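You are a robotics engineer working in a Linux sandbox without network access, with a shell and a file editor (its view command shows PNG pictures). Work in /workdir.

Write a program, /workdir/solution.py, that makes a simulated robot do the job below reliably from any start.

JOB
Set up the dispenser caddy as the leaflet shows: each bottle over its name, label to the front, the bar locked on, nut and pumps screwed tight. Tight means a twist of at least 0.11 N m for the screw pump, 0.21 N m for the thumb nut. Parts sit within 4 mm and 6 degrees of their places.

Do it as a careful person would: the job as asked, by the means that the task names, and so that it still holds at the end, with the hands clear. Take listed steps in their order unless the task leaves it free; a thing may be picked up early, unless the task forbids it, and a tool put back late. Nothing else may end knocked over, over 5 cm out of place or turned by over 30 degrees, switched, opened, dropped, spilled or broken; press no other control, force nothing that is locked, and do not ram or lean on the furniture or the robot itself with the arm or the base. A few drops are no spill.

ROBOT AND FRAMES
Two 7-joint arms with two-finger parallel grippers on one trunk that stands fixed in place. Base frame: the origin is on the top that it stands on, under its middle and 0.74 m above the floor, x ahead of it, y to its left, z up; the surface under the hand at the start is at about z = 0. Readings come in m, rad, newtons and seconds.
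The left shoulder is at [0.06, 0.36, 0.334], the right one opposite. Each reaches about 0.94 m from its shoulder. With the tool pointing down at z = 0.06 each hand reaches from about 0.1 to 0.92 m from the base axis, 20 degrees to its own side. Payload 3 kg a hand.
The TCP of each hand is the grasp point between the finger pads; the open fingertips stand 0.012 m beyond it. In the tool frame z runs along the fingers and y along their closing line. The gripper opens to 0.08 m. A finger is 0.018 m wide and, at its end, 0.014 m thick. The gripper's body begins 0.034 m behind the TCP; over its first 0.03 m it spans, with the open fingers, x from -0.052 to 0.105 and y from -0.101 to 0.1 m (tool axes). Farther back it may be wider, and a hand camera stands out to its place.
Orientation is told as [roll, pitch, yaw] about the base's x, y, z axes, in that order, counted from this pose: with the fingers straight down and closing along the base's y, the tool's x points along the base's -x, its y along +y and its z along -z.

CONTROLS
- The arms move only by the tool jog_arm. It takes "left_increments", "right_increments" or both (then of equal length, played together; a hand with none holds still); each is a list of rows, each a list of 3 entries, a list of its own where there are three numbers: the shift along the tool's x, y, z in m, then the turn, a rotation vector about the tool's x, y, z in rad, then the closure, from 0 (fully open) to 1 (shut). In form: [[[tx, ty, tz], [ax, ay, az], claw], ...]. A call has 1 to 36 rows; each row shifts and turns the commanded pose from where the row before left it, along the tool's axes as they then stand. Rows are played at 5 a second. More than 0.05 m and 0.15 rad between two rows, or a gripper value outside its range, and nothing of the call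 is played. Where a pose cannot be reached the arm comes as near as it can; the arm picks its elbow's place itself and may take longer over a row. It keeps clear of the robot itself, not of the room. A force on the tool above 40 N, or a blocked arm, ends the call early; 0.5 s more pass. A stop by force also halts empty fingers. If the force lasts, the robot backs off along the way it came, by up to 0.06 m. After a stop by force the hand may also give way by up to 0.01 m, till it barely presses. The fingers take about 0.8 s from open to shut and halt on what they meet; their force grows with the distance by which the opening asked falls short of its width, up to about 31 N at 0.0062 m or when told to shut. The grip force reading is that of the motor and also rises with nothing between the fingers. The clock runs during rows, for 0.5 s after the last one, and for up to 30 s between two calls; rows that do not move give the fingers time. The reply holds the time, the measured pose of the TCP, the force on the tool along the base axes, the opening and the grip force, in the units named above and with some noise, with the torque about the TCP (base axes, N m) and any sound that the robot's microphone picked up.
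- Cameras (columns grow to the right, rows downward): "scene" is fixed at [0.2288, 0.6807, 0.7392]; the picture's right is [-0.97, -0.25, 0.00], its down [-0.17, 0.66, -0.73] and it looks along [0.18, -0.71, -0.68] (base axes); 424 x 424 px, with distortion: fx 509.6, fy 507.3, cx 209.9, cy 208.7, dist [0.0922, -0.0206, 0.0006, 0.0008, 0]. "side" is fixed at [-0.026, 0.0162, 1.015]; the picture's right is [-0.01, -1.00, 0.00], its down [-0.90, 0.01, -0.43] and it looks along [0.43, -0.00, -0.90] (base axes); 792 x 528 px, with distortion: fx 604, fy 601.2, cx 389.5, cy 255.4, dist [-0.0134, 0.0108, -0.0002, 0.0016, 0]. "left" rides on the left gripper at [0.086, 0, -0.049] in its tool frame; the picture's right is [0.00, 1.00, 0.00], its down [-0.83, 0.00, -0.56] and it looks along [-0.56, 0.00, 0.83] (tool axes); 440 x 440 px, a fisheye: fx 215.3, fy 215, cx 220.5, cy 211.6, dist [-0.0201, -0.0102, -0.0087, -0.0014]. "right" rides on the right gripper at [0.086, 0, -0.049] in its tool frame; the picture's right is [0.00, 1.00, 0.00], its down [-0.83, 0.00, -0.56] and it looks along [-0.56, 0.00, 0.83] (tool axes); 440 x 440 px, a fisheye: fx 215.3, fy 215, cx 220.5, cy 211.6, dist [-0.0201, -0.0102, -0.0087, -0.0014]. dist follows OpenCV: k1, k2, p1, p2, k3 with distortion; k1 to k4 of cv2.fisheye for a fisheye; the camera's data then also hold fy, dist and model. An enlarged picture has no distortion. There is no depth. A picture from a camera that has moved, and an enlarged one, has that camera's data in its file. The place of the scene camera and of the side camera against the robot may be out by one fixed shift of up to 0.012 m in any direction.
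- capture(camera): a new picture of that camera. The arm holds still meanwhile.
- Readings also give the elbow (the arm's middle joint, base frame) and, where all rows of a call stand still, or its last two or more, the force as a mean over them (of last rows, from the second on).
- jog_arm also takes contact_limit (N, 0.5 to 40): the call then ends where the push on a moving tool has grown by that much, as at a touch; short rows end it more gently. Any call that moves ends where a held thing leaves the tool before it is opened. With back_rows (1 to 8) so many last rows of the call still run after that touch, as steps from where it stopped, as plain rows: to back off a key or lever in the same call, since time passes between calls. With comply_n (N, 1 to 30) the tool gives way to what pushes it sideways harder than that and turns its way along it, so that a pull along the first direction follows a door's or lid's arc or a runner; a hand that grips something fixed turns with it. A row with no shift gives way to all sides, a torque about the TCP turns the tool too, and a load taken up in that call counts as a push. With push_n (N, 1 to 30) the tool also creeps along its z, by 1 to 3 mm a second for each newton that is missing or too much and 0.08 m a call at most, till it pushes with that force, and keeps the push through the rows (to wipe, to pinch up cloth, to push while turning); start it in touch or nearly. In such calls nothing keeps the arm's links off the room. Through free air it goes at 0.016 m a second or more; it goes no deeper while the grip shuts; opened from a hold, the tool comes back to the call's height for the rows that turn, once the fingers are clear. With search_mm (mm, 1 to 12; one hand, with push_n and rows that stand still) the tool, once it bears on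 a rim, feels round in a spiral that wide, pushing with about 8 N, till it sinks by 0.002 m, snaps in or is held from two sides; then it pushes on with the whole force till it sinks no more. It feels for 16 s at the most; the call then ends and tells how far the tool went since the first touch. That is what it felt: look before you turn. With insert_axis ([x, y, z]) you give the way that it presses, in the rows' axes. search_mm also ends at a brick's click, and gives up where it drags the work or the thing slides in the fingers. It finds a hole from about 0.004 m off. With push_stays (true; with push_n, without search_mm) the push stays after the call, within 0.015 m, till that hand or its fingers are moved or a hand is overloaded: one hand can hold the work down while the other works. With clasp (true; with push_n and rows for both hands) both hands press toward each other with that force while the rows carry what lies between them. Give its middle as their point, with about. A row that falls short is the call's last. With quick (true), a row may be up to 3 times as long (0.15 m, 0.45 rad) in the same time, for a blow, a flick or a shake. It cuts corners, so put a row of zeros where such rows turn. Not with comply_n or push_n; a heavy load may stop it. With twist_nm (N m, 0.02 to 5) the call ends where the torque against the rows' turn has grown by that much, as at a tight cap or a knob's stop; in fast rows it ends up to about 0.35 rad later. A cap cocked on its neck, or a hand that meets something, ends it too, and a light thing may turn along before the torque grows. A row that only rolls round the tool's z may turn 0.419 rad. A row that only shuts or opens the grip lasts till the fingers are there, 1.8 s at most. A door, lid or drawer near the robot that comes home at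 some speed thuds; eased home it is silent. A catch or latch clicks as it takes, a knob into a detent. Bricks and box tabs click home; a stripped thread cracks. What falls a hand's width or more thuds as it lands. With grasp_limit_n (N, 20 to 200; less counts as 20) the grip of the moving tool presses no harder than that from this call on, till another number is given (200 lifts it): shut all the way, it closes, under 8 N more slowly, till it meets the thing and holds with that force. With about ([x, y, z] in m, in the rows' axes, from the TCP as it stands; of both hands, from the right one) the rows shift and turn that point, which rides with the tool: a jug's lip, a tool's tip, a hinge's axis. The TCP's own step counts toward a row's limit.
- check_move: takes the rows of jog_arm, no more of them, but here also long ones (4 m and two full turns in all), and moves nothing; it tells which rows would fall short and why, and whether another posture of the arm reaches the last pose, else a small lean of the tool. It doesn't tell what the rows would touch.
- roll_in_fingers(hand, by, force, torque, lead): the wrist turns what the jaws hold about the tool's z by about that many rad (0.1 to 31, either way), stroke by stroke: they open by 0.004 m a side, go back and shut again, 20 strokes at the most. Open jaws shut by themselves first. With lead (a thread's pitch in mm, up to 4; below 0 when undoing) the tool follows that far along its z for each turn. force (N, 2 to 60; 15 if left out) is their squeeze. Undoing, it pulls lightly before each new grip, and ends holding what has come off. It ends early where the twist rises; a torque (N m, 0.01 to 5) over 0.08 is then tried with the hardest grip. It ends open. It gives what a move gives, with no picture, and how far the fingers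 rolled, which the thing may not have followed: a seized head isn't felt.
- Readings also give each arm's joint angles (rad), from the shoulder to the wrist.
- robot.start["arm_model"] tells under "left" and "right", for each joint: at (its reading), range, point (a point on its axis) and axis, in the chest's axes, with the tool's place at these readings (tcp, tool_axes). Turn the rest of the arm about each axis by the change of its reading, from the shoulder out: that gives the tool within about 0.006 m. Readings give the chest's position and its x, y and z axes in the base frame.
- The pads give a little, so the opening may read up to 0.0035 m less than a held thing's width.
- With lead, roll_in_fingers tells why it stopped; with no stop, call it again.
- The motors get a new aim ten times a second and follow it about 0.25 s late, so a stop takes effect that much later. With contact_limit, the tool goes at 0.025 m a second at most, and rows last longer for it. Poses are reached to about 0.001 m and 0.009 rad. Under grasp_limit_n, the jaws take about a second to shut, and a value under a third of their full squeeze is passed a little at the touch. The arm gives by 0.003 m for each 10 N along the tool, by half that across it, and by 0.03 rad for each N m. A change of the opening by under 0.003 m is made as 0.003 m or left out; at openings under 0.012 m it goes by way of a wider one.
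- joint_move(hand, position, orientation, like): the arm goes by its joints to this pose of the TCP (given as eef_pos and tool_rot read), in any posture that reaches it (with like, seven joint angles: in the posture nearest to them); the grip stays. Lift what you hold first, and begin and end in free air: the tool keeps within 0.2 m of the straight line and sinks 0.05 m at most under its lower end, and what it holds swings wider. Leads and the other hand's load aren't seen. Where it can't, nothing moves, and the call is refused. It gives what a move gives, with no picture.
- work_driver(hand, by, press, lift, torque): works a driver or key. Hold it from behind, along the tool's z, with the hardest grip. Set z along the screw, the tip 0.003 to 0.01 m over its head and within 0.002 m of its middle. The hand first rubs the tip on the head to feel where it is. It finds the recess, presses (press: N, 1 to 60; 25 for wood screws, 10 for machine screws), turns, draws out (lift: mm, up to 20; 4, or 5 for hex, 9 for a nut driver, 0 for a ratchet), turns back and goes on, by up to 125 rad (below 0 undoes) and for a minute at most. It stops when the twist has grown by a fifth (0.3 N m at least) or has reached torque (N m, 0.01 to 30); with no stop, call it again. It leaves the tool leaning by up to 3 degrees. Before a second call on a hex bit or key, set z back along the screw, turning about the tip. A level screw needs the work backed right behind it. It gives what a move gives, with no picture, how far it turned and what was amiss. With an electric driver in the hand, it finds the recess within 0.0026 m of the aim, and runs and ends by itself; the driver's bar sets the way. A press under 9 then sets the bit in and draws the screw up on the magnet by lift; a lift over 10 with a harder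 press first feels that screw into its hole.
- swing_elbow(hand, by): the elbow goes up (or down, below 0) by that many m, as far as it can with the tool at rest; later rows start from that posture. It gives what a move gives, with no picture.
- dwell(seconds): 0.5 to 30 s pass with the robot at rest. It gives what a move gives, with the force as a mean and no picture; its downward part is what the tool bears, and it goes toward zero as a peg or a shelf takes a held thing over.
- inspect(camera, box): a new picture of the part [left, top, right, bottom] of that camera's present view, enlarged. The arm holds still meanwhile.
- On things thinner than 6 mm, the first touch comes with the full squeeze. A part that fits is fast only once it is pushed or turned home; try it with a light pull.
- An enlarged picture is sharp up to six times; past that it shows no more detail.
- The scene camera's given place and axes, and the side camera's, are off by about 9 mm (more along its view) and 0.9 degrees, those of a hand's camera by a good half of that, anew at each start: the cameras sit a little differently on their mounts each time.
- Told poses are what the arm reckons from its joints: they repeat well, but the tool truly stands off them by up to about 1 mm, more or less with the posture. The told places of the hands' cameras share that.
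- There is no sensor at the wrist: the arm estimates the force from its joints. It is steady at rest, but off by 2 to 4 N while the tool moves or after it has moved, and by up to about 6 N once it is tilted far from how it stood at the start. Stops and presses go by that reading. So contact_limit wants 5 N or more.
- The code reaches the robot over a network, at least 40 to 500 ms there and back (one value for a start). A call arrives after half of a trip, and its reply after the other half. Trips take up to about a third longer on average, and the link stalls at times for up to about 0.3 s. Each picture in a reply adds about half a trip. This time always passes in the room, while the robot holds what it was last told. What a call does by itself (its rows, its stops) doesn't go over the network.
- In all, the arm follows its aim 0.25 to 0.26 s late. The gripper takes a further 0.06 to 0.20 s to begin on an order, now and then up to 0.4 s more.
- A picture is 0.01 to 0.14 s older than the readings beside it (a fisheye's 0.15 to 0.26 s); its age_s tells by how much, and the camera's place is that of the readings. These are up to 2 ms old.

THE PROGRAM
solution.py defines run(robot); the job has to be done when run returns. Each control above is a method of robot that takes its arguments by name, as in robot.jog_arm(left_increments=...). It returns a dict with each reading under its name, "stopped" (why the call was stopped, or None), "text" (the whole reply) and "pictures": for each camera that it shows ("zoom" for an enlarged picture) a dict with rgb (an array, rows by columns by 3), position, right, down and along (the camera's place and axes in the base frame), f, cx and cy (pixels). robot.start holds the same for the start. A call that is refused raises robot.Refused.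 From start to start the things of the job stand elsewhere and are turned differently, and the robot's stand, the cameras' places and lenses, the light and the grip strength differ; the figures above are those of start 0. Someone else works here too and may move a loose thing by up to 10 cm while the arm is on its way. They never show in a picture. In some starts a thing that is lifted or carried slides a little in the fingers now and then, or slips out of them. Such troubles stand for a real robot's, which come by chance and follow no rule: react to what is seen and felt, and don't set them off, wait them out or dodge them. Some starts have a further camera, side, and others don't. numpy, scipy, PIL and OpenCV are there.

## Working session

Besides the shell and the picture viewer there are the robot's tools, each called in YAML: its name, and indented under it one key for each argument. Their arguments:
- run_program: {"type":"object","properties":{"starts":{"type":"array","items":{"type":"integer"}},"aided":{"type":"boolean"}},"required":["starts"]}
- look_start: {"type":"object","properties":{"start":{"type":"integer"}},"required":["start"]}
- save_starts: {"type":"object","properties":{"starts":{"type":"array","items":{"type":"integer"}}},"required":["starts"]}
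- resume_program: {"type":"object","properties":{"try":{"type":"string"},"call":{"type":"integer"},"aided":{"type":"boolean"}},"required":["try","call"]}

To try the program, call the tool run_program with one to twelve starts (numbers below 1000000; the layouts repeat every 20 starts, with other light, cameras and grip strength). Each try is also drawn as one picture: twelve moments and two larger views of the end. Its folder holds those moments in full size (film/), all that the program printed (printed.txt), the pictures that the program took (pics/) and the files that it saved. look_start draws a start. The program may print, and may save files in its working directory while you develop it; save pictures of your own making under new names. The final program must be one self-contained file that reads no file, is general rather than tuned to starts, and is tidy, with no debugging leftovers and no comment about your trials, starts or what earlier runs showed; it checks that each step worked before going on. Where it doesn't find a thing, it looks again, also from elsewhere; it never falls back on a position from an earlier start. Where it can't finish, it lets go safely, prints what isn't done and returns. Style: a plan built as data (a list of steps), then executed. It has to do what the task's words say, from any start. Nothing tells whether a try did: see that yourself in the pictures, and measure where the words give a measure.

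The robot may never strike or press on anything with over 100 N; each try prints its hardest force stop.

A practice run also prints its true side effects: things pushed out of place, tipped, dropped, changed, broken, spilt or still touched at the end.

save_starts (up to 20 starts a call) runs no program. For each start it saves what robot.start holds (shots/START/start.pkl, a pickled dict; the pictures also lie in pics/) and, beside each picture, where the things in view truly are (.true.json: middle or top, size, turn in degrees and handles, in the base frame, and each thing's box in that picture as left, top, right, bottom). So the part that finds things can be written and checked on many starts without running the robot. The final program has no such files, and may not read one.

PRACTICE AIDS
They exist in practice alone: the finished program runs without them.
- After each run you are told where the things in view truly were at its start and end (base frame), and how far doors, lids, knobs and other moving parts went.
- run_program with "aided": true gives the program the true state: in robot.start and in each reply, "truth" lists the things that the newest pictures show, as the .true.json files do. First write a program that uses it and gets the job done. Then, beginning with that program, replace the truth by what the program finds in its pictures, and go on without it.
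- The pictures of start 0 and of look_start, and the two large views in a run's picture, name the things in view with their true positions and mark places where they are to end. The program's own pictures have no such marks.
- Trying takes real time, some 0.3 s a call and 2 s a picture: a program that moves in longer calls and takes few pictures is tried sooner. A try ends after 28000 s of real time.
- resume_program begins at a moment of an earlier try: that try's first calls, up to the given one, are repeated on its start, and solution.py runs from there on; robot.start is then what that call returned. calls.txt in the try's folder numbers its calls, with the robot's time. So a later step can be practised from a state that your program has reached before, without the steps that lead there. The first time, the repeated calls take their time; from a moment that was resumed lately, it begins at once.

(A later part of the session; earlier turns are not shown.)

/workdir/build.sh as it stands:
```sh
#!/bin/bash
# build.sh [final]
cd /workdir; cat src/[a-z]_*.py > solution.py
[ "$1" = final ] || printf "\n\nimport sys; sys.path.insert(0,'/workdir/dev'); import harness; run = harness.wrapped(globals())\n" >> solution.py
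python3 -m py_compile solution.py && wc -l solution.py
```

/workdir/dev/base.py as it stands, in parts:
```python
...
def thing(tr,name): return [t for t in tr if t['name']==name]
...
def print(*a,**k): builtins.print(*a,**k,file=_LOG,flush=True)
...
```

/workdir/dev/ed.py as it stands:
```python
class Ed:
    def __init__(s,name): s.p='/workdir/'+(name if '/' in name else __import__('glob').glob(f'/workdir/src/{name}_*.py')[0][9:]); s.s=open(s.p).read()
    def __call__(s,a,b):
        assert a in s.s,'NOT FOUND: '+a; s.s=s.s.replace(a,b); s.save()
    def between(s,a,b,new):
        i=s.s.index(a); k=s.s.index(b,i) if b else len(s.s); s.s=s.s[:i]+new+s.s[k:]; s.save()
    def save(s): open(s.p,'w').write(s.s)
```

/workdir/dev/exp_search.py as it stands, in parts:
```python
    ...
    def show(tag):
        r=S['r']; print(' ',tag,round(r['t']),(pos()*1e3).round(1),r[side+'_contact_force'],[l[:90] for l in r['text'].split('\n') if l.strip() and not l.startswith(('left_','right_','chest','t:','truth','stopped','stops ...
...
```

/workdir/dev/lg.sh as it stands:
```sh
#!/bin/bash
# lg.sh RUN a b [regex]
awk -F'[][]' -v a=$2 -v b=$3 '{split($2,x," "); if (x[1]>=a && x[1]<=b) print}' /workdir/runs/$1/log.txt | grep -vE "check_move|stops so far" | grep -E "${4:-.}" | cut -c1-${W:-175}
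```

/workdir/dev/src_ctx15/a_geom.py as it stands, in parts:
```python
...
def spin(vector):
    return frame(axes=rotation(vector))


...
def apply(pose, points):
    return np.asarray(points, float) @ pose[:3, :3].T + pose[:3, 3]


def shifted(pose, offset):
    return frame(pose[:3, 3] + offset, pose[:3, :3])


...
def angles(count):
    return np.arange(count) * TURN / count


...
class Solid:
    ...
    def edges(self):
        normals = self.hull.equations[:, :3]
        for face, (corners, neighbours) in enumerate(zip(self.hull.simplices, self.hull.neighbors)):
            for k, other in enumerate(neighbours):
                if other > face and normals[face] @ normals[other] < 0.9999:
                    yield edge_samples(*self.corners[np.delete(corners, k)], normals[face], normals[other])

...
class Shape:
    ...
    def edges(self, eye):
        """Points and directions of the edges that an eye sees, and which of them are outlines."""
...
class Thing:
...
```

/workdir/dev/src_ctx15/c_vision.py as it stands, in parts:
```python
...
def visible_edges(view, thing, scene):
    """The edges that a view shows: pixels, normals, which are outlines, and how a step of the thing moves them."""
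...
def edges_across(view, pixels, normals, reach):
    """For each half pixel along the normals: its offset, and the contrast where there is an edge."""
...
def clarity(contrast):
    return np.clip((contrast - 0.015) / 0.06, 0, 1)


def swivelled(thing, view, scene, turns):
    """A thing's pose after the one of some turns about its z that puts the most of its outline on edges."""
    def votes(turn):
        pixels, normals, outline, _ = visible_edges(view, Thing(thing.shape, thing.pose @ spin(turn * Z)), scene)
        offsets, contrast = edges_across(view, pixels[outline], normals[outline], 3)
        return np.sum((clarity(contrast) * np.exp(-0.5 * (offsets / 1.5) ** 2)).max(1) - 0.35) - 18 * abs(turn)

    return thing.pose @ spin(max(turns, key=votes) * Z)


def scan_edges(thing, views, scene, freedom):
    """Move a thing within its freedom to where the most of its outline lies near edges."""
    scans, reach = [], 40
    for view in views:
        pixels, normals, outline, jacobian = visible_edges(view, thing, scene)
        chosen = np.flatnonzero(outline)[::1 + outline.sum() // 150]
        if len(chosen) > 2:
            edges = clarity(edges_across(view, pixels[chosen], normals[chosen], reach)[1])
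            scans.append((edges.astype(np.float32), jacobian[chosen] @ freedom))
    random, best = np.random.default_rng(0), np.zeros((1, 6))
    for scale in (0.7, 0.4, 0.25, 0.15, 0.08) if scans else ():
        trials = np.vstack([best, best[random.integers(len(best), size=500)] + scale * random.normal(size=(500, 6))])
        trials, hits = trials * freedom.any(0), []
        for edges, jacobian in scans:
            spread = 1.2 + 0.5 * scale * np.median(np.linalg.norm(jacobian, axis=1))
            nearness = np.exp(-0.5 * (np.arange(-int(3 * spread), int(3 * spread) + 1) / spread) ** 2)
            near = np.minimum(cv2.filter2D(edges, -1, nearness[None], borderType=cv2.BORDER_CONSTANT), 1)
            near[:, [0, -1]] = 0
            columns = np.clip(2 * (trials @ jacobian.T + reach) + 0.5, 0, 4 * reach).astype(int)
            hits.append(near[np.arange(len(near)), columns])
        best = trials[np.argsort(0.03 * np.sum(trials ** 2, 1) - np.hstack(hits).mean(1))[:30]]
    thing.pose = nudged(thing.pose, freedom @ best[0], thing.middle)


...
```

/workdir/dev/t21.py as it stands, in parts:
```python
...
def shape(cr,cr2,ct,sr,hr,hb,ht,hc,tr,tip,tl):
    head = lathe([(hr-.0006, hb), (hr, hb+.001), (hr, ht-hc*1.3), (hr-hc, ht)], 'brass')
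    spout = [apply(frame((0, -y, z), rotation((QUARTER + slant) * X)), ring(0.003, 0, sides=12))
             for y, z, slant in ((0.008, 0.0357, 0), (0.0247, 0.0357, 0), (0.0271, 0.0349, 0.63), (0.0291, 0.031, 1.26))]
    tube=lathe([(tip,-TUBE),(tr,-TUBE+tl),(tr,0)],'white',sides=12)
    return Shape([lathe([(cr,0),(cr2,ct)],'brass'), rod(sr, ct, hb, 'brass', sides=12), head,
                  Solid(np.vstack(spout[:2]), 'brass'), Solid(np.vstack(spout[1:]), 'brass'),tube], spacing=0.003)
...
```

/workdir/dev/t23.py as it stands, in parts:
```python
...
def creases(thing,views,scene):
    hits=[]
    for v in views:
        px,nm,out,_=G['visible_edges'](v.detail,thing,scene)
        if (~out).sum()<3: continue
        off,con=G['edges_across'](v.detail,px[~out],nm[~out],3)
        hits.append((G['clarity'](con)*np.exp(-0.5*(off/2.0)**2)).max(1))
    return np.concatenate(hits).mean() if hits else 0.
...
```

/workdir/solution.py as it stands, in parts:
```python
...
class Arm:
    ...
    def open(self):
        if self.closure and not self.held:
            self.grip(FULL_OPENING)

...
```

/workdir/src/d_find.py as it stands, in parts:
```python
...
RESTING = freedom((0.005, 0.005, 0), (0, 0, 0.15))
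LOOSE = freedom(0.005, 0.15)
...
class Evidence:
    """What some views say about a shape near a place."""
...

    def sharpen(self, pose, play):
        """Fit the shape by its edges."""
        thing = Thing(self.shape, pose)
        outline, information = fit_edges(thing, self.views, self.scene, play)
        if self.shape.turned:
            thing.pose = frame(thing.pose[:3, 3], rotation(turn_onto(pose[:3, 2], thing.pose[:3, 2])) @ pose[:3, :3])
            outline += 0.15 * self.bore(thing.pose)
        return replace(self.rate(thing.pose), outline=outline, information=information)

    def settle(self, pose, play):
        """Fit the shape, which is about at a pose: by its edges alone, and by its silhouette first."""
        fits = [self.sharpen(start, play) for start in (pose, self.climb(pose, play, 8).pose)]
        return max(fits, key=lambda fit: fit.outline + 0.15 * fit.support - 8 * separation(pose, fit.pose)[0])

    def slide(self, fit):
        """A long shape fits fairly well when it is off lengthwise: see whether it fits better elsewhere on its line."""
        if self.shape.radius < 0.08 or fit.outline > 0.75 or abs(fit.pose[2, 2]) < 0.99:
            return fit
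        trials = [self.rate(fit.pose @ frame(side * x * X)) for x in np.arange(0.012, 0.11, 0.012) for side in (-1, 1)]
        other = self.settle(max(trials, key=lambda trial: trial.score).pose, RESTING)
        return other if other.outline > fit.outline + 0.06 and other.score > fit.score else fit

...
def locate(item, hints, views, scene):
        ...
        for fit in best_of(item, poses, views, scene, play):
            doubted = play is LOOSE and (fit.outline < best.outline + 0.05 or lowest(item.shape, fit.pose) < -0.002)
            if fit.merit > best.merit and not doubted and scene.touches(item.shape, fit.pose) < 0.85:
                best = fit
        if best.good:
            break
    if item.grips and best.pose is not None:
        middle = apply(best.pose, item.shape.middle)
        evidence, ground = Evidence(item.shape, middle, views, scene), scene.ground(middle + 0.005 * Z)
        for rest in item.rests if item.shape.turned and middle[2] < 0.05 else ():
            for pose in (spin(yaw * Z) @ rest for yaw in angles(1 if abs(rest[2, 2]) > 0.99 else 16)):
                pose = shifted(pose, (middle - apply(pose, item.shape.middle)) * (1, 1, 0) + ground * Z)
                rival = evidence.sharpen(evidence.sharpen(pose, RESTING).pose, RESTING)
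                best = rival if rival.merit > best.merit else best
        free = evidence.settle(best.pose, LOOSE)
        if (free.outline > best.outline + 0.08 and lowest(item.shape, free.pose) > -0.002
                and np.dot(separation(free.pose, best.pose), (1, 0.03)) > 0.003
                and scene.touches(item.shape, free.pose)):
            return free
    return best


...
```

```bash
cd /workdir/dev && export OMP_NUM_THREADS=1; ./lg.sh 057_start172 340 420 'PICK|trouble|SET|locate' | cut -c1-200; cat > /tmp/e4.py <<'EOF'
from ed import Ed
c=Ed('c')
c.between('def swivelled(','def scan_edges(','''def edge_hits(view, thing, scene):
    """How well a view bears out each of a thing's edges, and which of these are outlines."""
    pixels, normals, outline, _ = visible_edges(view, thing, scene)
    if not len(pixels):
        return np.zeros(0), outline
    offsets, contrast = edges_across(view, pixels, normals, 3)
    return (clarity(contrast) * np.exp(-0.5 * (offsets / 1.5) ** 2)).max(1), outline


def swivelled(thing, view, scene, turns):
    """A thing's pose after the one of some turns about its z that puts the most of its outline on edges."""
    def votes(turn):
        hits, outline = edge_hits(view, Thing(thing.shape, thing.pose @ spin(turn * Z)), scene)
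        return np.sum(hits[outline] - 0.35) - 18 * abs(turn)

    return thing.pose @ spin(max(turns, key=votes) * Z)


''')
d=Ed('d')
d('''    def sharpen(self, pose, play):
''','''    def creases(self, pose):
        """The share of the shape's inner edges that the enlarged views show."""
        seen = [edge_hits(view.detail, Thing(self.shape, pose), self.scene) for view in self.views if view.detail]
        return np.concatenate([[0]] + [hits[~outline] for hits, outline in seen]).mean()

    def sharpen(self, pose, play):
''')
d('''    def slide(self, fit):
''','''    def tumble(self, fit, rests):
        """A turned shape has much the same outline however it rests: see which way its inner edges bear out."""
        middle, fits = apply(fit.pose, self.shape.middle), [fit]
        ground = self.scene.ground(middle + 0.005 * Z)
        for pose in (spin(yaw * Z) @ rest for rest in rests for yaw in angles(1 if abs(rest[2, 2]) > 0.99 else 16)):
            pose = shifted(pose, (middle - apply(pose, self.shape.middle)) * (1, 1, 0) + ground * Z)
            fits.append(self.sharpen(self.sharpen(pose, RESTING).pose, RESTING))
        return max(fits, key=lambda fit: fit.merit * (0.5 + self.creases(fit.pose)))

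    def slide(self, fit):
''')
d.between('''        evidence, ground = Evidence(item.shape, middle''','''        free = evidence.settle(best.pose, LOOSE)''','''        evidence = Evidence(item.shape, middle, views, scene)
        if item.shape.turned and middle[2] < 0.05:
            best = evidence.tumble(best, item.rests)
''')
EOF
PYTHONPATH=. python3 /tmp/e4.py; cd ..; ./build.sh; cd dev; A="051_start112 051_start118 056_start139 056_start158 059_start166 049_start80"; B="057_start165 057_start172 057_start171 057_start175 057_start187 057_start163 057_start166"; (timeout 560 python3 t18.py $A > /tmp/n1.txt 2>&1 &  timeout 560 python3 t18.py $B > /tmp/n2.txt 2>&1; wait); cat /tmp/n1.txt /tmp/n2.txt | cut -c1-140
```

```text
[ 342   605 1076]  locate bar v2 s0.9 m0.94 o0.86 sc115 [418.1  51.1  98. ] y69 t0.0 err[ 0.1  0.1 -0. ] dy-0 T0
[ 352   618 1125]  locate nut v2 s0.8 m0.83 o0.65 sc11 [ 178.8 -112.6    0. ] y0 t0.0 err[-0.2 -0.6 -0.5] dy113 T0
[ 357   639 1149] PICK nut left spot[ 0.   0.6 16.9] z[-0.   -0.26 -0.97] x[ 0.    0.97 -0.26] out [ 0.  0. 30.]
[ 386   687 1209] SET nut True z 0.7 on caddy
[ 401   708 1231]  locate nut v2 s0.1 m0.92 o0.64 sc2 [456.7 154.7 109.5] y69 t0.0 err[-0.3  0.7 -2. ] dy113 T0
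2342 solution.py
051_start112 342 0 [ 179.9 -113.2    0. ] y135 t0.0 err[ 0.9 -1.2 -0.5] dy-112 T0 bore 0.0 10s
051_start112 342 1 [ 179.9 -113.2    0. ] y0 t0.0 err[ 0.9 -1.2 -0.5] dy113 T0 bore 0.0 12s
051_start112 391 0 [456.3 155.  110.1] y-137 t0.0 err[-0.7  1.  -1.4] dy-106 T0 bore 0.0 1s
051_start118 333 0 [ 299.3 -211.3    0. ] y0 t0.0 err[ 1.3  0.7 -0.5] dy126 T0 bore 0.0 11s
051_start118 333 1 [ 299.3 -211.3    0. ] y0 t0.0 err[ 1.3  0.7 -0.5] dy126 T0 bore 0.0 13s
051_start118 390 0 [ 332.7 -259.6   21. ] y0 t180.0 err[ 0.7 -0.6 -0.5] dy166 T180 bore 1.0 11s
051_start118 390 1 [ 332.8 -259.6   21. ] y19 t180.0 err[ 0.8 -0.6 -0.5] dy-175 T180 bore 1.0 13s
051_start118 442 0 [430.4 556.9  14.8] y1 t90.0 err[ 0.2  0.4 -0.2] dy-179 T90 bore 1.0 11s
051_start118 442 1 [430.4 556.9  14.8] y-179 t90.0 err[ 0.2  0.4 -0.2] dy1 T90 bore 1.0 12s
051_start118 626 0 [430.3 579.3  14.8] y-153 t90.0 err[ 0.1  1.  -0.2] dy175 T90 bore 1.0 11s
051_start118 626 1 [430.2 579.2  14.8] y28 t90.0 err[ 0.2  1.  -0.2] dy-4 T90 bore 1.0 13s
051_start118 677 0 [419.5 584.4   0. ] y5 t0.0 err[ 0.5  0.4 -0.5] dy-65 T0 bore 0.0 11s
051_start118 677 1 [419.4 584.4  -0. ] y-49 t0.0 err[ 0.4  0.4 -0.5] dy-119 T0 bore 0.0 12s
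051_start118 729 0 [328.8 614.6  21. ] y-0 t180.0 err[ 0.8  0.6 -0.5] dy-40 T180 bore 1.0 10s
051_start118 729 1 [328.8 614.4  21. ] y0 t180.0 err[ 0.8  0.4 -0.5] dy-40 T180 bore 1.0 12s
051_start118 773 0 [423.6 561.3  14.8] y91 t90.0 err[ 0.1  0.4 -0.2] dy1 T90 bore 1.0 10s
051_start118 773 1 [423.8 561.   13.9] y90 t89.4 err[ 0.3  0.  -1. ] dy0 T90 bore 1.0 14s
051_start118 903 0 [390.6 -91.9 110.6] y45 t0.0 err[ 0.6  0.1 -0.9] dy43 T0 bore 0.0 1s
056_start139 393 0 [ 211.1 -261.6    0. ] y150 t0.0 err[ 0.1  1.4 -0.5] dy-108 T0 bore 0.0 11s
056_start139 393 1 [ 211.2 -261.5    0. ] y83 t0.0 err[ 0.2  1.5 -0.5] dy-175 T0 bore 0.0 13s
056_start139 442 0 [ 205.7 -273.4    0. ] y0 t0.0 err[-0.3 -1.4 -0.5] dy158 T0 bore 0.0 11s
056_start139 442 1 [ 205.7 -273.4    0. ] y-50 t0.0 err[-0.3 -1.4 -0.5] dy108 T0 bore 0.0 13s
056_start139 498 0 [ 140.9 -113.7    0. ] y0 t0.0 err[-0.1 -0.7 -0.5] dy160 T0 bore 0.0 11s
056_start139 498 1 [ 141.  -113.7    0. ] y0 t0.0 err[-0.  -0.7 -0.5] dy160 T0 bore 0.0 13s
056_start139 542 0 [ 308.5 -123.   112. ] y3 t0.0 err[-0.5 -0.   0.5] dy154 T0 bore 0.0 1s
056_start158 331 0 [ 298.7 -211.8    0. ] y0 t0.0 err[ 0.7  0.2 -0.5] dy126 T0 bore 0.0 10s
056_start158 331 1 [ 298.7 -211.5    0. ] y0 t0.0 err[ 0.7  0.5 -0.5] dy126 T0 bore 0.0 11s
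056_start158 382 0 [390.3 -91.2 110.3] y135 t0.0 err[ 0.3  0.8 -1.2] dy118 T0 bore 0.0 1s
059_start166 12 0 [ 340.4 -192.5   31. ] y0 t180.0 err[ 0.4  0.5 -0.5] dy-129 T180 bore 1.0 10s
059_start166 12 1 [ 340.2 -192.5   31. ] y0 t180.0 err[ 0.2  0.5 -0.5] dy-129 T180 bore 1.0 12s
059_start166 39 0 [ 300.5 -205.6   31. ] y0 t180.0 err[-0.5  0.4 -0.5] dy-129 T180 bore 1.0 12s
059_start166 39 1 [ 300.4 -205.6   31. ] y0 t180.0 err[-0.6  0.4 -0.5] dy-129 T180 bore 1.0 15s
059_start166 81 0 [ 282.3 -209.7    7.3] y10 t53.9 err[ 0.9 -2.4 -3.5] dy-108 T136 bore 0.0 11s
059_start166 81 1 [ 283.2 -209.7    7.3] y176 t53.9 err[ 1.2 -2.3 -3.5] dy58 T136 bore 0.0 13s
059_start166 106 0 [224.2 -98.   21. ] y-30 t180.0 err[-0.8 -0.  -0.5] dy-158 T180 bore 1.0 11s
059_start166 106 1 [224.2 -98.1  21. ] y0 t180.0 err[-0.8 -0.1 -0.5] dy-128 T180 bore 1.0 13s
059_start166 147 0 [284.9 557.9  14.8] y-179 t90.0 err[-0.   0.4 -0.2] dy180 T90 bore 1.0 11s
059_start166 147 1 [284.8 557.9  14.8] y1 t90.0 err[-0.   0.4 -0.2] dy-0 T90 bore 1.0 13s
059_start166 202 0 [ 414.4 -106.6  110.5] y170 t0.0 err[-0.6 -0.6 -1. ] dy141 T0 bore 0.0 1s
049_start80 381 0 [ 254.9 -115.2    0. ] y90 t0.0 err[ 1.9  0.8 -0.5] dy-176 T0 bore 0.0 10s
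049_start80 381 1 [ 254.8 -115.2    0. ] y-48 t0.0 err[ 1.8  0.8 -0.5] dy46 T0 bore 0.0 10s
049_start80 431 0 [ 331.5 -155.5   21. ] y49 t180.0 err[ 0.5  0.5 -0.5] dy-172 T180 bore 1.0 9s
049_start80 431 1 [ 331.5 -155.6   21. ] y0 t180.0 err[ 0.5  0.4 -0.5] dy139 T180 bore 1.0 12s
049_start80 487 0 [ 304.2 -167.9   21. ] y49 t180.0 err[ 0.2  0.1 -0.5] dy-164 T180 bore 1.0 12s
049_start80 487 1 [ 303.9 -168.8   21. ] y0 t180.0 err[-0.1 -0.8 -0.5] dy147 T180 bore 1.0 13s
049_start80 549 0 [ 133.2 -252.4   21. ] y60 t180.0 err[ 1.2 -0.4 -0.5] dy-165 T180 bore 1.0 16s
049_start80 549 1 [ 133.3 -252.1   21. ] y0 t180.0 err[ 1.3 -0.1 -0.5] dy135 T180 bore 1.0 13s
049_start80 589 0 [ 338.2 -481.5   14.8] y-138 t90.0 err[ 0.4 -1.  -0.2] dy41 T90 bore 1.0 10s
049_start80 589 1 [ 338.3 -481.6   14.8] y180 t90.0 err[ 0.4 -1.1 -0.2] dy-1 T90 bore 1.0 13s
049_start80 639 0 [446.1 -40.5 111. ] y-52 t0.0 err[ 0.1 -0.5 -0.5] dy172 T0 bore 0.0 1s
057_start165 328 0 [189.4 -54.8   0. ] y-30 t0.0 err[ 1.4 -0.8 -0.5] dy43 T0 bore 0.0 10s
057_start165 328 1 [189.4 -54.8   0. ] y0 t0.0 err[ 1.4 -0.8 -0.5] dy73 T0 bore 0.0 12s
057_start165 376 0 [100.6 -87.5   0. ] y-30 t0.0 err[ 1.6 -0.5 -0.5] dy42 T0 bore 0.0 11s
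057_start165 376 1 [100.5 -87.4   0. ] y28 t0.0 err[ 1.5 -0.4 -0.5] dy100 T0 bore 0.0 12s
057_start165 438 0 [110.2 146.6   0. ] y-60 t0.0 err[ 1.2 -1.4 -0.5] dy41 T0 bore 0.0 10s
057_start165 438 1 [111.2 146.7   0. ] y-8 t0.0 err[ 2.2 -1.3 -0.5] dy93 T0 bore 0.0 12s
057_start165 484 0 [360.3  -0.7 110.3] y-174 t0.0 err[ 0.3 -0.7 -1.2] dy44 T0 bore 0.0 1s
057_start172 352 0 [ 178.7 -112.6    0. ] y0 t0.0 err[-0.3 -0.6 -0.5] dy113 T0 bore 0.0 11s
057_start172 352 1 [ 179.  -112.6    0. ] y47 t0.0 err[-0.  -0.6 -0.5] dy160 T0 bore 0.0 13s
057_start172 401 0 [456.7 154.7 109.5] y69 t0.0 err[-0.3  0.7 -2. ] dy113 T0 bore 0.0 1s
057_start171 480 0 [ 170.1 -225.5    0. ] y156 t0.0 err[ 1.1  0.5 -0.5] dy-147 T0 bore 0.0 11s
057_start171 480 1 [ 170.2 -225.4    0. ] y-27 t0.0 err[ 1.2  0.6 -0.5] dy30 T0 bore 0.0 13s
057_start171 526 0 [295.4 -75.2 110.6] y149 t0.0 err[-0.6  0.8 -0.9] dy-161 T0 bore 0.0 1s
057_start175 330 0 [ 298.9 -219.1    0. ] y0 t0.0 err[ 0.9  0.9 -0.5] dy-152 T0 bore 0.0 11s
057_start175 330 1 [ 299.1 -218.6    0. ] y0 t0.0 err[ 1.1  1.4 -0.5] dy-152 T0 bore 0.0 12s
057_start175 378 0 [377.1 -61.7 110.1] y-89 t0.0 err[ 0.1  0.3 -1.4] dy-162 T0 bore 0.0 1s
057_start187 384 0 [ 242.4 -217.4    0. ] y150 t0.0 err[ 1.4  0.6 -0.5] dy-138 T0 bore 0.0 11s
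057_start187 384 1 [ 242.  -218.6   -0. ] y-127 t0.0 err[ 1.  -0.6 -0.5] dy-55 T0 bore 0.0 11s
057_start187 437 0 [ 356.7 -165.9  111.7] y95 t0.0 err[ 0.7 -0.9  0.2] dy-142 T0 bore 0.0 1s
057_start163 379 0 [168.8 -87.9   0. ] y5 t0.0 err[ 0.8  0.1 -0.5] dy-81 T0 bore 0.0 11s
057_start163 379 1 [168.9 -87.8  -0. ] y-48 t0.0 err[ 0.9  0.2 -0.5] dy-134 T0 bore 0.0 12s
057_start163 424 0 [431.   11.4 111.3] y43 t0.0 err[ 1.   0.4 -0.2] dy-79 T0 bore 0.0 1s
057_start166 338 0 [ 179.8 -122.     0. ] y-6 t0.0 err[-0.2  2.  -0.5] dy117 T0 bore 0.0 11s
057_start166 338 1 [ 179.8 -122.2    0. ] y-65 t0.0 err[-0.2  1.8 -0.5] dy58 T0 bore 0.0 13s
057_start166 389 0 [106.8 -73.3  21. ] y-90 t180.0 err[ 0.8 -0.3 -0.5] dy27 T180 bore 1.0 11s
057_start166 389 1 [106.8 -73.3  21. ] y0 t180.0 err[ 0.8 -0.3 -0.5] dy117 T180 bore 1.0 13s
057_start166 438 0 [ 340.3 -192.    31. ] y0 t180.0 err[ 0.3  1.  -0.5] dy-129 T180 bore 1.0 11s
057_start166 438 1 [ 340.4 -192.    31. ] y0 t180.0 err[ 0.4  1.  -0.5] dy-129 T180 bore 1.0 13s
057_start166 467 0 [ 339.4 -192.6   31. ] y0 t180.0 err[-0.6  0.4 -0.5] dy-129 T180 bore 1.0 10s
057_start166 467 1 [ 339.3 -192.5   31. ] y0 t180.0 err[-0.7  0.5 -0.5] dy-129 T180 bore 1.0 13s
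057_start166 524 0 [ 297.7 -201.6   31. ] y30 t180.0 err[-0.3  0.4 -0.5] dy-99 T180 bore 1.0 9s
057_start166 524 1 [ 298.2 -202.    31. ] y0 t180.0 err[ 0.2 -0.  -0.5] dy-129 T180 bore 1.0 13s
057_start166 568 0 [286.5 -36.9  31. ] y30 t180.0 err[-0.5  0.1 -0.5] dy-76 T180 bore 1.0 12s
057_start166 568 1 [286.5 -36.8  31. ] y0 t180.0 err[-0.5  0.2 -0.5] dy-106 T180 bore 1.0 12s
057_start166 597 0 [286.3 -36.7  31. ] y0 t180.0 err[-0.7  0.3 -0.5] dy-106 T180 bore 1.0 12s
057_start166 597 1 [286.4 -36.7  31. ] y0 t180.0 err[-0.6  0.3 -0.5] dy-106 T180 bore 1.0 13s
057_start166 626 0 [286.8 -36.5  31. ] y-150 t180.0 err[-0.2  0.5 -0.5] dy104 T180 bore 1.0 11s
057_start166 626 1 [286.7 -36.5  31. ] y0 t180.0 err[-0.3  0.5 -0.5] dy-106 T180 bore 1.0 16s
```

```bash
cd /workdir && ./build.sh final && python3 - <<'EOF'
import ast,re,collections
s=open('solution.py').read(); t=ast.parse(s)
words=collections.Counter(re.findall(r'[A-Za-z_]\w*',s))
defs=set()
for n in ast.walk(t):
    if isinstance(n,(ast.FunctionDef,ast.ClassDef)): defs.add(n.name)
    elif isinstance(n,ast.Name) and isinstance(n.ctx,ast.Store): defs.add(n.id)
    elif isinstance(n,ast.alias): defs.add(n.asname or n.name)
    elif isinstance(n,ast.arg): defs.add(n.arg)
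print('used once:',[d for d in defs if words[d]<2])
for f in ast.walk(t):
    if isinstance(f,ast.FunctionDef):
        st={n.id for n in ast.walk(f) if isinstance(n,ast.Name) and isinstance(n.ctx,ast.Store)}|{a.arg for a in f.args.args}
        ld={n.id for n in ast.walk(f) if isinstance(n,ast.Name) and isinstance(n.ctx,ast.Load)}
        if st-ld-{'_','self'}: print(f.name,st-ld-{'_','self'})
print([i for i,l in enumerate(s.split('\n'),1) if len(l)>120 or l!=l.rstrip()])
print(re.findall(r'.*(?:open\(.+\)|truth|harness|pickle|TODO|debug).*',s))
EOF
cp solution.py dev/final_v2.py; rm -rf dev/src_ctx16; cp -r src dev/src_ctx16
```

```text
2339 solution.py
used once: ['run']
[]
['    def open(self):']
```

run_program:
  starts: [200,201,202,203,204,205,206,207,208,209,210,211]

```text
start 200: the program ran to its end; ended at 2656 s after 1492 calls; force stops 0; side effects: none; picture: runs/060_start200/film.png
truly, at the start (base frame, m): dispenser caddy middle [0.432, 0.071, 0.059], turned -83.0 degrees; shampoo bottle middle [0.422, 0.335, 0.056], turned 16.0 degrees; conditioner bottle middle [0.237, 0.285, 0.056], turned -98.0 degrees; body wash bottle middle [0.419, 0.258, 0.056], turned -114.0 degrees; locking bar middle [0.302, 0.086, 0.015], turned -88.0 degrees; screw pump middle [0.405, -0.15, 0.021], turned 19.0 degrees; screw pump middle [0.428, -0.246, 0.076], turned -84.0 degrees; screw pump middle [0.457, -0.35, 0.011], turned 69.0 degrees; thumb nut middle [0.253, -0.116, 0.011], turned -94.0 degrees; pump stand middle [0.437, -0.245, 0.047], turned -84.0 degrees; leaflet middle [0.617, 0.033, 0.133], turned -91.0 degrees; bar rest middle [0.303, 0.08, 0.006], turned -88.0 degrees
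truly, at the end (base frame, m): dispenser caddy middle [0.432, 0.071, 0.059], turned -82.0 degrees; shampoo bottle middle [0.419, 0.167, 0.064], turned -85.0 degrees; conditioner bottle middle [0.428, 0.097, 0.064], turned -85.0 degrees; body wash bottle middle [0.438, 0.028, 0.064], turned -85.0 degrees; locking bar middle [0.433, 0.069, 0.101], turned -82.0 degrees; screw pump middle [0.429, 0.026, 0.09], turned -81.0 degrees; screw pump middle [0.41, 0.165, 0.09], turned -81.0 degrees; screw pump middle [0.419, 0.096, 0.09], turned -82.0 degrees; thumb nut middle [0.447, -0.04, 0.115], turned -178.0 degrees
done: find the things on the table
done: stand the shampoo over its name, label to the front
done: stand the conditioner over its name, label to the front
done: stand the body wash over its name, label to the front
done: lay the bar over the necks and the stud
trouble: the nut has slipped
trouble: the nut has slipped
done: screw the nut tight
done: screw a pump tight on the shampoo
done: screw a pump tight on the conditioner
trouble: the pump stand is not where it was
done: screw a pump tight on the body wash
done: check the finished caddy

start 201: the program ran to its end; ended at 2796 s after 1622 calls; force stops 0; side effects: none; picture: runs/060_start201/film.png
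truly, at the start (base frame, m): dispenser caddy middle [0.357, 0.076, 0.059], turned -84.0 degrees; shampoo bottle middle [0.23, 0.439, 0.056], turned 95.0 degrees; conditioner bottle middle [0.205, 0.284, 0.056], turned -25.0 degrees; body wash bottle middle [0.372, 0.269, 0.056], turned -107.0 degrees; locking bar middle [0.26, 0.023, 0.015], turned -96.0 degrees; screw pump middle [0.434, -0.148, 0.076], turned -122.0 degrees; screw pump middle [0.407, -0.208, 0.076], turned -114.0 degrees; screw pump middle [0.368, -0.369, 0.011], turned -81.0 degrees; thumb nut middle [0.192, -0.057, 0.011], turned -75.0 degrees; pump stand middle [0.415, -0.212, 0.047], turned -114.0 degrees; leaflet middle [0.612, 0.164, 0.133], turned -82.0 degrees
truly, at the end (base frame, m): dispenser caddy middle [0.356, 0.072, 0.059], turned -84.0 degrees; shampoo bottle middle [0.346, 0.168, 0.064], turned -86.0 degrees; conditioner bottle middle [0.354, 0.098, 0.064], turned -86.0 degrees; body wash bottle middle [0.361, 0.028, 0.064], turned -86.0 degrees; locking bar middle [0.357, 0.069, 0.101], turned -84.0 degrees; screw pump middle [0.337, 0.167, 0.09], turned -84.0 degrees; screw pump middle [0.345, 0.097, 0.09], turned -84.0 degrees; screw pump middle [0.352, 0.027, 0.09], turned -82.0 degrees; thumb nut middle [0.368, -0.039, 0.115], turned 0.0 degrees
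done: find the things on the table
done: stand the shampoo over its name, label to the front
trouble: the conditioner bottle has slipped
trouble: something lies in the place of the body wash bottle
done: stand the conditioner over its name, label to the front
done: stand the body wash over its name, label to the front
done: lay the bar over the necks and the stud
trouble: the nut has slipped
done: screw the nut tight
done: screw a pump tight on the shampoo
done: screw a pump tight on the conditioner
done: screw a pump tight on the body wash
done: check the finished caddy

start 202: the program ran to its end; ended at 2257 s after 1345 calls; force stops 0; side effects: none; picture: runs/060_start202/film.png
truly, at the start (base frame, m): dispenser caddy middle [0.432, 0.065, 0.059], turned -101.0 degrees; shampoo bottle middle [0.244, 0.395, 0.056], turned -9.0 degrees; conditioner bottle middle [0.159, 0.255, 0.056], turned 132.0 degrees; body wash bottle middle [0.332, 0.253, 0.056], turned -97.0 degrees; locking bar middle [0.262, 0.017, 0.015], turned -77.0 degrees; screw pump middle [0.367, -0.148, 0.076], turned -94.0 degrees; screw pump middle [0.372, -0.213, 0.076], turned -86.0 degrees; screw pump middle [0.393, -0.402, 0.011], turned -5.0 degrees; thumb nut middle [0.259, -0.173, 0.011], turned -114.0 degrees; pump stand middle [0.381, -0.213, 0.047], turned -86.0 degrees; leaflet middle [0.643, 0.074, 0.133], turned -89.0 degrees
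truly, at the end (base frame, m): dispenser caddy middle [0.423, 0.065, 0.059], turned -96.0 degrees; shampoo bottle middle [0.433, 0.16, 0.064], turned -98.0 degrees; conditioner bottle middle [0.426, 0.091, 0.064], turned -98.0 degrees; body wash bottle middle [0.419, 0.021, 0.064], turned -98.0 degrees; locking bar middle [0.423, 0.062, 0.101], turned -96.0 degrees; screw pump middle [0.424, 0.161, 0.09], turned -93.0 degrees; screw pump middle [0.417, 0.092, 0.09], turned -94.0 degrees; screw pump middle [0.409, 0.022, 0.09], turned -94.0 degrees; thumb nut middle [0.412, -0.046, 0.115], turned 155.0 degrees
done: find the things on the table
done: stand the shampoo over its name, label to the front
done: stand the conditioner over its name, label to the front
done: stand the body wash over its name, label to the front
done: lay the bar over the necks and the stud
done: screw the nut tight
done: screw a pump tight on the shampoo
done: screw a pump tight on the conditioner
done: screw a pump tight on the body wash
done: check the finished caddy

start 203: the program ran to its end; ended at 2212 s after 1302 calls; force stops 0; side effects: none; picture: runs/060_start203/film.png
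truly, at the start (base frame, m): dispenser caddy middle [0.404, 0.12, 0.059], turned -77.0 degrees; shampoo bottle middle [0.289, 0.412, 0.056], turned -163.0 degrees; conditioner bottle middle [0.234, 0.3, 0.056], turned 167.0 degrees; body wash bottle middle [0.369, 0.36, 0.056], turned -96.0 degrees; locking bar middle [0.243, 0.108, 0.015], turned -100.0 degrees; screw pump middle [0.406, -0.147, 0.076], turned -93.0 degrees; screw pump middle [0.411, -0.212, 0.076], turned -85.0 degrees; screw pump middle [0.446, -0.342, 0.011], turned -47.0 degrees; thumb nut middle [0.168, -0.088, 0.011], turned 86.0 degrees; pump stand middle [0.42, -0.211, 0.047], turned -85.0 degrees; leaflet middle [0.617, 0.202, 0.133], turned -83.0 degrees
truly, at the end (base frame, m): dispenser caddy middle [0.405, 0.125, 0.059], turned -76.0 degrees; shampoo bottle middle [0.381, 0.218, 0.064], turned -78.0 degrees; conditioner bottle middle [0.398, 0.151, 0.064], turned -78.0 degrees; body wash bottle middle [0.415, 0.083, 0.064], turned -78.0 degrees; locking bar middle [0.406, 0.122, 0.101], turned -76.0 degrees; screw pump middle [0.39, 0.148, 0.09], turned -74.0 degrees; screw pump middle [0.373, 0.216, 0.09], turned -74.0 degrees; screw pump middle [0.406, 0.08, 0.09], turned -76.0 degrees; thumb nut middle [0.432, 0.017, 0.115], turned 126.0 degrees
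done: find the things on the table
done: stand the shampoo over its name, label to the front
done: stand the conditioner over its name, label to the front
done: stand the body wash over its name, label to the front
done: lay the bar over the necks and the stud
done: screw the nut tight
done: screw a pump tight on the shampoo
done: screw a pump tight on the conditioner
done: screw a pump tight on the body wash
done: check the finished caddy

start 204: the program ran to its end; ended at 2187 s after 1275 calls; force stops 0; side effects: none; picture: runs/060_start204/film.png
truly, at the start (base frame, m): dispenser caddy middle [0.327, 0.064, 0.059], turned -77.0 degrees; shampoo bottle middle [0.223, 0.414, 0.056], turned -128.0 degrees; conditioner bottle middle [0.262, 0.285, 0.056], turned -91.0 degrees; body wash bottle middle [0.342, 0.247, 0.056], turned -95.0 degrees; locking bar middle [0.18, 0.123, 0.015], turned -85.0 degrees; screw pump middle [0.353, -0.143, 0.076], turned -84.0 degrees; screw pump middle [0.369, -0.206, 0.076], turned -76.0 degrees; screw pump middle [0.41, -0.356, 0.011], turned -95.0 degrees; thumb nut middle [0.225, -0.077, 0.011], turned -9.0 degrees; leaflet middle [0.515, 0.129, 0.133], turned -88.0 degrees; pump stand middle [0.378, -0.204, 0.047], turned -76.0 degrees
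truly, at the end (base frame, m): dispenser caddy middle [0.326, 0.064, 0.059], turned -77.0 degrees; shampoo bottle middle [0.306, 0.158, 0.064], turned -80.0 degrees; conditioner bottle middle [0.321, 0.09, 0.064], turned -80.0 degrees; body wash bottle middle [0.336, 0.021, 0.064], turned -80.0 degrees; locking bar middle [0.327, 0.061, 0.101], turned -78.0 degrees; screw pump middle [0.312, 0.088, 0.09], turned -77.0 degrees; screw pump middle [0.297, 0.156, 0.09], turned -78.0 degrees; screw pump middle [0.327, 0.019, 0.09], turned -77.0 degrees; thumb nut middle [0.351, -0.045, 0.115], turned 89.0 degrees
done: find the things on the table
done: stand the shampoo over its name, label to the front
done: stand the conditioner over its name, label to the front
done: stand the body wash over its name, label to the front
done: lay the bar over the necks and the stud
done: screw the nut tight
done: screw a pump tight on the shampoo
done: screw a pump tight on the conditioner
done: screw a pump tight on the body wash
done: check the finished caddy

start 205: the program ran to its end; ended at 3063 s after 1695 calls; force stops 0; side effects: none; picture: runs/060_start205/film.png
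truly, at the start (base frame, m): dispenser caddy middle [0.406, 0.103, 0.059], turned -115.0 degrees; shampoo bottle middle [0.426, 0.505, 0.056], turned -61.0 degrees; conditioner bottle middle [0.265, 0.299, 0.056], turned -105.0 degrees; body wash bottle middle [0.487, 0.325, 0.056], turned 164.0 degrees; locking bar middle [0.216, 0.111, 0.015], turned -110.0 degrees; screw pump middle [0.452, -0.093, 0.076], turned -109.0 degrees; screw pump middle [0.439, -0.156, 0.076], turned -101.0 degrees; screw pump middle [0.382, -0.359, 0.011], turned 83.0 degrees; thumb nut middle [0.188, -0.054, 0.011], turned -73.0 degrees; pump stand middle [0.448, -0.158, 0.047], turned -101.0 degrees; leaflet middle [0.637, 0.085, 0.133], turned -93.0 degrees
truly, at the end (base frame, m): dispenser caddy middle [0.405, 0.102, 0.059], turned -114.0 degrees; shampoo bottle middle [0.444, 0.189, 0.064], turned -116.0 degrees; conditioner bottle middle [0.416, 0.126, 0.064], turned -116.0 degrees; body wash bottle middle [0.387, 0.062, 0.064], turned -116.0 degrees; locking bar middle [0.404, 0.098, 0.101], turned -114.0 degrees; screw pump middle [0.436, 0.193, 0.09], turned -113.0 degrees; screw pump middle [0.407, 0.129, 0.09], turned -113.0 degrees; screw pump middle [0.379, 0.065, 0.09], turned -113.0 degrees; thumb nut middle [0.359, 0.0, 0.115], turned 95.0 degrees
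done: find the things on the table
done: stand the shampoo over its name, label to the front
trouble: the conditioner bottle has slipped
done: stand the body wash over its name, label to the front
trouble: the conditioner bottle has slipped
done: stand the conditioner over its name, label to the front
done: lay the bar over the necks and the stud
done: screw the nut tight
done: screw a pump tight on the shampoo
done: screw a pump tight on the conditioner
trouble: the pump does not stay in its place
done: screw a pump tight on the body wash
done: check the finished caddy

start 206: the program ran to its end; ended at 2263 s after 1431 calls; force stops 0; side effects: none; picture: runs/060_start206/film.png
truly, at the start (base frame, m): dispenser caddy middle [0.377, -0.001, 0.059], turned -70.0 degrees; shampoo bottle middle [0.158, 0.203, 0.056], turned -115.0 degrees; conditioner bottle middle [0.248, 0.243, 0.056], turned -99.0 degrees; body wash bottle middle [0.376, 0.222, 0.056], turned -132.0 degrees; locking bar middle [0.177, 0.031, 0.015], turned -56.0 degrees; screw pump middle [0.359, -0.192, 0.076], turned -118.0 degrees; screw pump middle [0.337, -0.253, 0.076], turned -110.0 degrees; screw pump middle [0.34, -0.451, 0.011], turned 175.0 degrees; thumb nut middle [0.18, -0.124, 0.011], turned -123.0 degrees; leaflet middle [0.595, 0.059, 0.133], turned -93.0 degrees; pump stand middle [0.346, -0.256, 0.047], turned -110.0 degrees
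truly, at the end (base frame, m): dispenser caddy middle [0.378, -0.003, 0.059], turned -73.0 degrees; shampoo bottle middle [0.35, 0.089, 0.064], turned -75.0 degrees; conditioner bottle middle [0.371, 0.022, 0.064], turned -75.0 degrees; body wash bottle middle [0.391, -0.045, 0.064], turned -75.0 degrees; locking bar middle [0.378, -0.006, 0.101], turned -73.0 degrees; screw pump middle [0.341, 0.086, 0.09], turned -71.0 degrees; screw pump middle [0.362, 0.019, 0.09], turned -71.0 degrees; screw pump middle [0.382, -0.047, 0.09], turned -75.0 degrees; thumb nut middle [0.411, -0.11, 0.115], turned -152.0 degrees
trouble: the views of the left camera do not agree
trouble: the views of the left camera do not agree
done: find the things on the table
done: stand the shampoo over its name, label to the front
done: stand the conditioner over its name, label to the front
done: stand the body wash over its name, label to the front
done: lay the bar over the necks and the stud
done: screw the nut tight
done: screw a pump tight on the shampoo
done: screw a pump tight on the conditioner
done: screw a pump tight on the body wash
done: check the finished caddy

start 207: the program ran to its end; ended at 2259 s after 1238 calls; force stops 0; side effects: none; picture: runs/060_start207/film.png
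truly, at the start (base frame, m): dispenser caddy middle [0.34, -0.054, 0.059], turned -82.0 degrees; shampoo bottle middle [0.271, 0.279, 0.056], turned -65.0 degrees; conditioner bottle middle [0.122, 0.123, 0.056], turned -106.0 degrees; body wash bottle middle [0.215, 0.12, 0.056], turned 3.0 degrees; locking bar middle [0.133, -0.106, 0.015], turned -118.0 degrees; screw pump middle [0.256, -0.292, 0.076], turned -98.0 degrees; screw pump middle [0.256, -0.357, 0.076], turned -90.0 degrees; screw pump middle [0.24, -0.51, 0.011], turned -125.0 degrees; thumb nut middle [0.241, -0.218, 0.011], turned -72.0 degrees; leaflet middle [0.529, -0.035, 0.133], turned -94.0 degrees; pump stand middle [0.265, -0.357, 0.047], turned -90.0 degrees
truly, at the end (base frame, m): dispenser caddy middle [0.341, -0.054, 0.059], turned -82.0 degrees; shampoo bottle middle [0.328, 0.041, 0.064], turned -84.0 degrees; conditioner bottle middle [0.337, -0.029, 0.064], turned -84.0 degrees; body wash bottle middle [0.347, -0.098, 0.064], turned -84.0 degrees; locking bar middle [0.341, -0.057, 0.101], turned -82.0 degrees; screw pump middle [0.319, 0.039, 0.09], turned -80.0 degrees; screw pump middle [0.328, -0.03, 0.09], turned -80.0 degrees; screw pump middle [0.338, -0.099, 0.09], turned -83.0 degrees; thumb nut middle [0.356, -0.165, 0.115], turned -144.0 degrees
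done: find the things on the table
done: stand the shampoo over its name, label to the front
done: stand the conditioner over its name, label to the front
done: stand the body wash over its name, label to the front
done: lay the bar over the necks and the stud
done: screw the nut tight
done: screw a pump tight on the shampoo
done: screw a pump tight on the conditioner
done: screw a pump tight on the body wash
done: check the finished caddy

start 208: the program ran to its end; ended at 2355 s after 1259 calls; force stops 0; side effects: none; picture: runs/060_start208/film.png
truly, at the start (base frame, m): dispenser caddy middle [0.37, -0.026, 0.059], turned 83.0 degrees; shampoo bottle middle [0.364, 0.305, 0.056], turned 79.0 degrees; conditioner bottle middle [0.308, 0.223, 0.056], turned -101.0 degrees; body wash bottle middle [0.389, 0.176, 0.056], turned 96.0 degrees; locking bar middle [0.211, -0.035, 0.015], turned -79.0 degrees; screw pump middle [0.506, -0.262, 0.076], turned -117.0 degrees; screw pump middle [0.484, -0.324, 0.076], turned -109.0 degrees; screw pump middle [0.354, -0.438, 0.011], turned 20.0 degrees; thumb nut middle [0.258, -0.262, 0.011], turned 44.0 degrees; leaflet middle [0.599, 0.126, 0.133], turned -98.0 degrees; pump stand middle [0.493, -0.327, 0.047], turned -109.0 degrees
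truly, at the end (base frame, m): dispenser caddy middle [0.372, -0.026, 0.059], turned 83.0 degrees; shampoo bottle middle [0.359, -0.121, 0.064], turned 80.0 degrees; conditioner bottle middle [0.368, -0.051, 0.064], turned 81.0 degrees; body wash bottle middle [0.377, 0.018, 0.064], turned 80.0 degrees; locking bar middle [0.372, -0.022, 0.101], turned 83.0 degrees; screw pump middle [0.369, -0.122, 0.09], turned 84.0 degrees; screw pump middle [0.377, -0.052, 0.09], turned 84.0 degrees; screw pump middle [0.386, 0.017, 0.09], turned 84.0 degrees; thumb nut middle [0.386, 0.085, 0.115], turned -10.0 degrees
done: find the things on the table
done: stand the shampoo over its name, label to the front
done: stand the conditioner over its name, label to the front
done: stand the body wash over its name, label to the front
done: lay the bar over the necks and the stud
done: screw the nut tight
done: screw a pump tight on the shampoo
done: screw a pump tight on the conditioner
done: screw a pump tight on the body wash
done: check the finished caddy

start 209: the program ran to its end; ended at 2035 s after 1191 calls; force stops 0; side effects: none; picture: runs/060_start209/film.png
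truly, at the start (base frame, m): dispenser caddy middle [0.37, -0.022, 0.059], turned -118.0 degrees; shampoo bottle middle [0.315, 0.293, 0.056], turned -78.0 degrees; conditioner bottle middle [0.181, 0.167, 0.056], turned -40.0 degrees; body wash bottle middle [0.271, 0.195, 0.056], turned -110.0 degrees; locking bar middle [0.171, -0.071, 0.015], turned -61.0 degrees; screw pump middle [0.351, -0.266, 0.076], turned -75.0 degrees; screw pump middle [0.376, -0.326, 0.076], turned -67.0 degrees; screw pump middle [0.402, -0.386, 0.076], turned -59.0 degrees; thumb nut middle [0.161, -0.229, 0.011], turned -112.0 degrees; leaflet middle [0.601, 0.023, 0.133], turned -92.0 degrees; pump stand middle [0.385, -0.323, 0.047], turned -67.0 degrees
truly, at the end (base frame, m): dispenser caddy middle [0.369, -0.023, 0.059], turned -118.0 degrees; shampoo bottle middle [0.414, 0.062, 0.064], turned -120.0 degrees; conditioner bottle middle [0.382, 0.0, 0.064], turned -120.0 degrees; body wash bottle middle [0.349, -0.061, 0.064], turned -120.0 degrees; locking bar middle [0.367, -0.026, 0.101], turned -118.0 degrees; screw pump middle [0.406, 0.066, 0.09], turned -116.0 degrees; screw pump middle [0.373, 0.005, 0.09], turned -118.0 degrees; screw pump middle [0.34, -0.057, 0.09], turned -117.0 degrees; thumb nut middle [0.317, -0.121, 0.115], turned -139.0 degrees
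done: find the things on the table
done: stand the shampoo over its name, label to the front
done: stand the conditioner over its name, label to the front
done: stand the body wash over its name, label to the front
done: lay the bar over the necks and the stud
done: screw the nut tight
done: screw a pump tight on the shampoo
done: screw a pump tight on the conditioner
done: screw a pump tight on the body wash
done: check the finished caddy

start 210: the program ran to its end; ended at 2394 s after 1372 calls; force stops 0; side effects: none; picture: runs/060_start210/film.png
truly, at the start (base frame, m): dispenser caddy middle [0.362, 0.131, 0.059], turned 121.0 degrees; shampoo bottle middle [0.247, 0.591, 0.056], turned 124.0 degrees; conditioner bottle middle [0.246, 0.361, 0.056], turned -87.0 degrees; body wash bottle middle [0.408, 0.308, 0.056], turned -174.0 degrees; locking bar middle [0.166, 0.164, 0.015], turned -77.0 degrees; screw pump middle [0.317, -0.083, 0.076], turned -77.0 degrees; screw pump middle [0.34, -0.144, 0.076], turned -69.0 degrees; screw pump middle [0.388, -0.264, 0.011], turned 66.0 degrees; thumb nut middle [0.213, -0.015, 0.011], turned -70.0 degrees; leaflet middle [0.587, 0.228, 0.133], turned -87.0 degrees; pump stand middle [0.348, -0.14, 0.047], turned -69.0 degrees
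truly, at the end (base frame, m): dispenser caddy middle [0.37, 0.068, 0.059], turned 122.0 degrees; shampoo bottle middle [0.421, -0.013, 0.064], turned 120.0 degrees; conditioner bottle middle [0.384, 0.046, 0.064], turned 120.0 degrees; body wash bottle middle [0.346, 0.105, 0.064], turned 120.0 degrees; locking bar middle [0.369, 0.07, 0.101], turned 122.0 degrees; screw pump middle [0.429, -0.008, 0.09], turned 123.0 degrees; screw pump middle [0.391, 0.051, 0.09], turned 125.0 degrees; screw pump middle [0.354, 0.11, 0.09], turned 124.0 degrees; thumb nut middle [0.31, 0.162, 0.115], turned -120.0 degrees
trouble: the views of the right camera do not agree
done: find the things on the table
done: stand the shampoo over its name, label to the front
done: stand the conditioner over its name, label to the front
done: stand the body wash over its name, label to the front
done: lay the bar over the necks and the stud
done: screw the nut tight
done: screw a pump tight on the shampoo
done: screw a pump tight on the conditioner
done: screw a pump tight on the body wash
done: check the finished caddy

start 211: the program ran to its end; ended at 2289 s after 1258 calls; force stops 0; side effects: none; picture: runs/060_start211/film.png
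truly, at the start (base frame, m): dispenser caddy middle [0.341, 0.027, 0.059], turned -114.0 degrees; shampoo bottle middle [0.313, 0.393, 0.056], turned -54.0 degrees; conditioner bottle middle [0.123, 0.192, 0.056], turned -107.0 degrees; body wash bottle middle [0.296, 0.247, 0.056], turned -119.0 degrees; locking bar middle [0.212, 0.047, 0.015], turned -94.0 degrees; screw pump middle [0.323, -0.165, 0.076], turned -84.0 degrees; screw pump middle [0.339, -0.228, 0.076], turned -76.0 degrees; screw pump middle [0.38, -0.366, 0.011], turned 53.0 degrees; thumb nut middle [0.169, -0.226, 0.011], turned -57.0 degrees; leaflet middle [0.583, 0.031, 0.133], turned -84.0 degrees; pump stand middle [0.348, -0.226, 0.047], turned -76.0 degrees
truly, at the end (base frame, m): dispenser caddy middle [0.337, 0.029, 0.059], turned -113.0 degrees; shampoo bottle middle [0.375, 0.117, 0.064], turned -115.0 degrees; conditioner bottle middle [0.347, 0.053, 0.064], turned -115.0 degrees; body wash bottle middle [0.32, -0.012, 0.064], turned -115.0 degrees; locking bar middle [0.336, 0.027, 0.101], turned -113.0 degrees; screw pump middle [0.339, 0.056, 0.09], turned -110.0 degrees; screw pump middle [0.366, 0.121, 0.09], turned -111.0 degrees; screw pump middle [0.312, -0.008, 0.09], turned -114.0 degrees; thumb nut middle [0.294, -0.074, 0.115], turned -73.0 degrees
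done: find the things on the table
done: stand the shampoo over its name, label to the front
done: stand the conditioner over its name, label to the front
done: stand the body wash over its name, label to the front
done: lay the bar over the necks and the stud
done: screw the nut tight
done: screw a pump tight on the shampoo
done: screw a pump tight on the conditioner
done: screw a pump tight on the body wash
done: check the finished caddy
```

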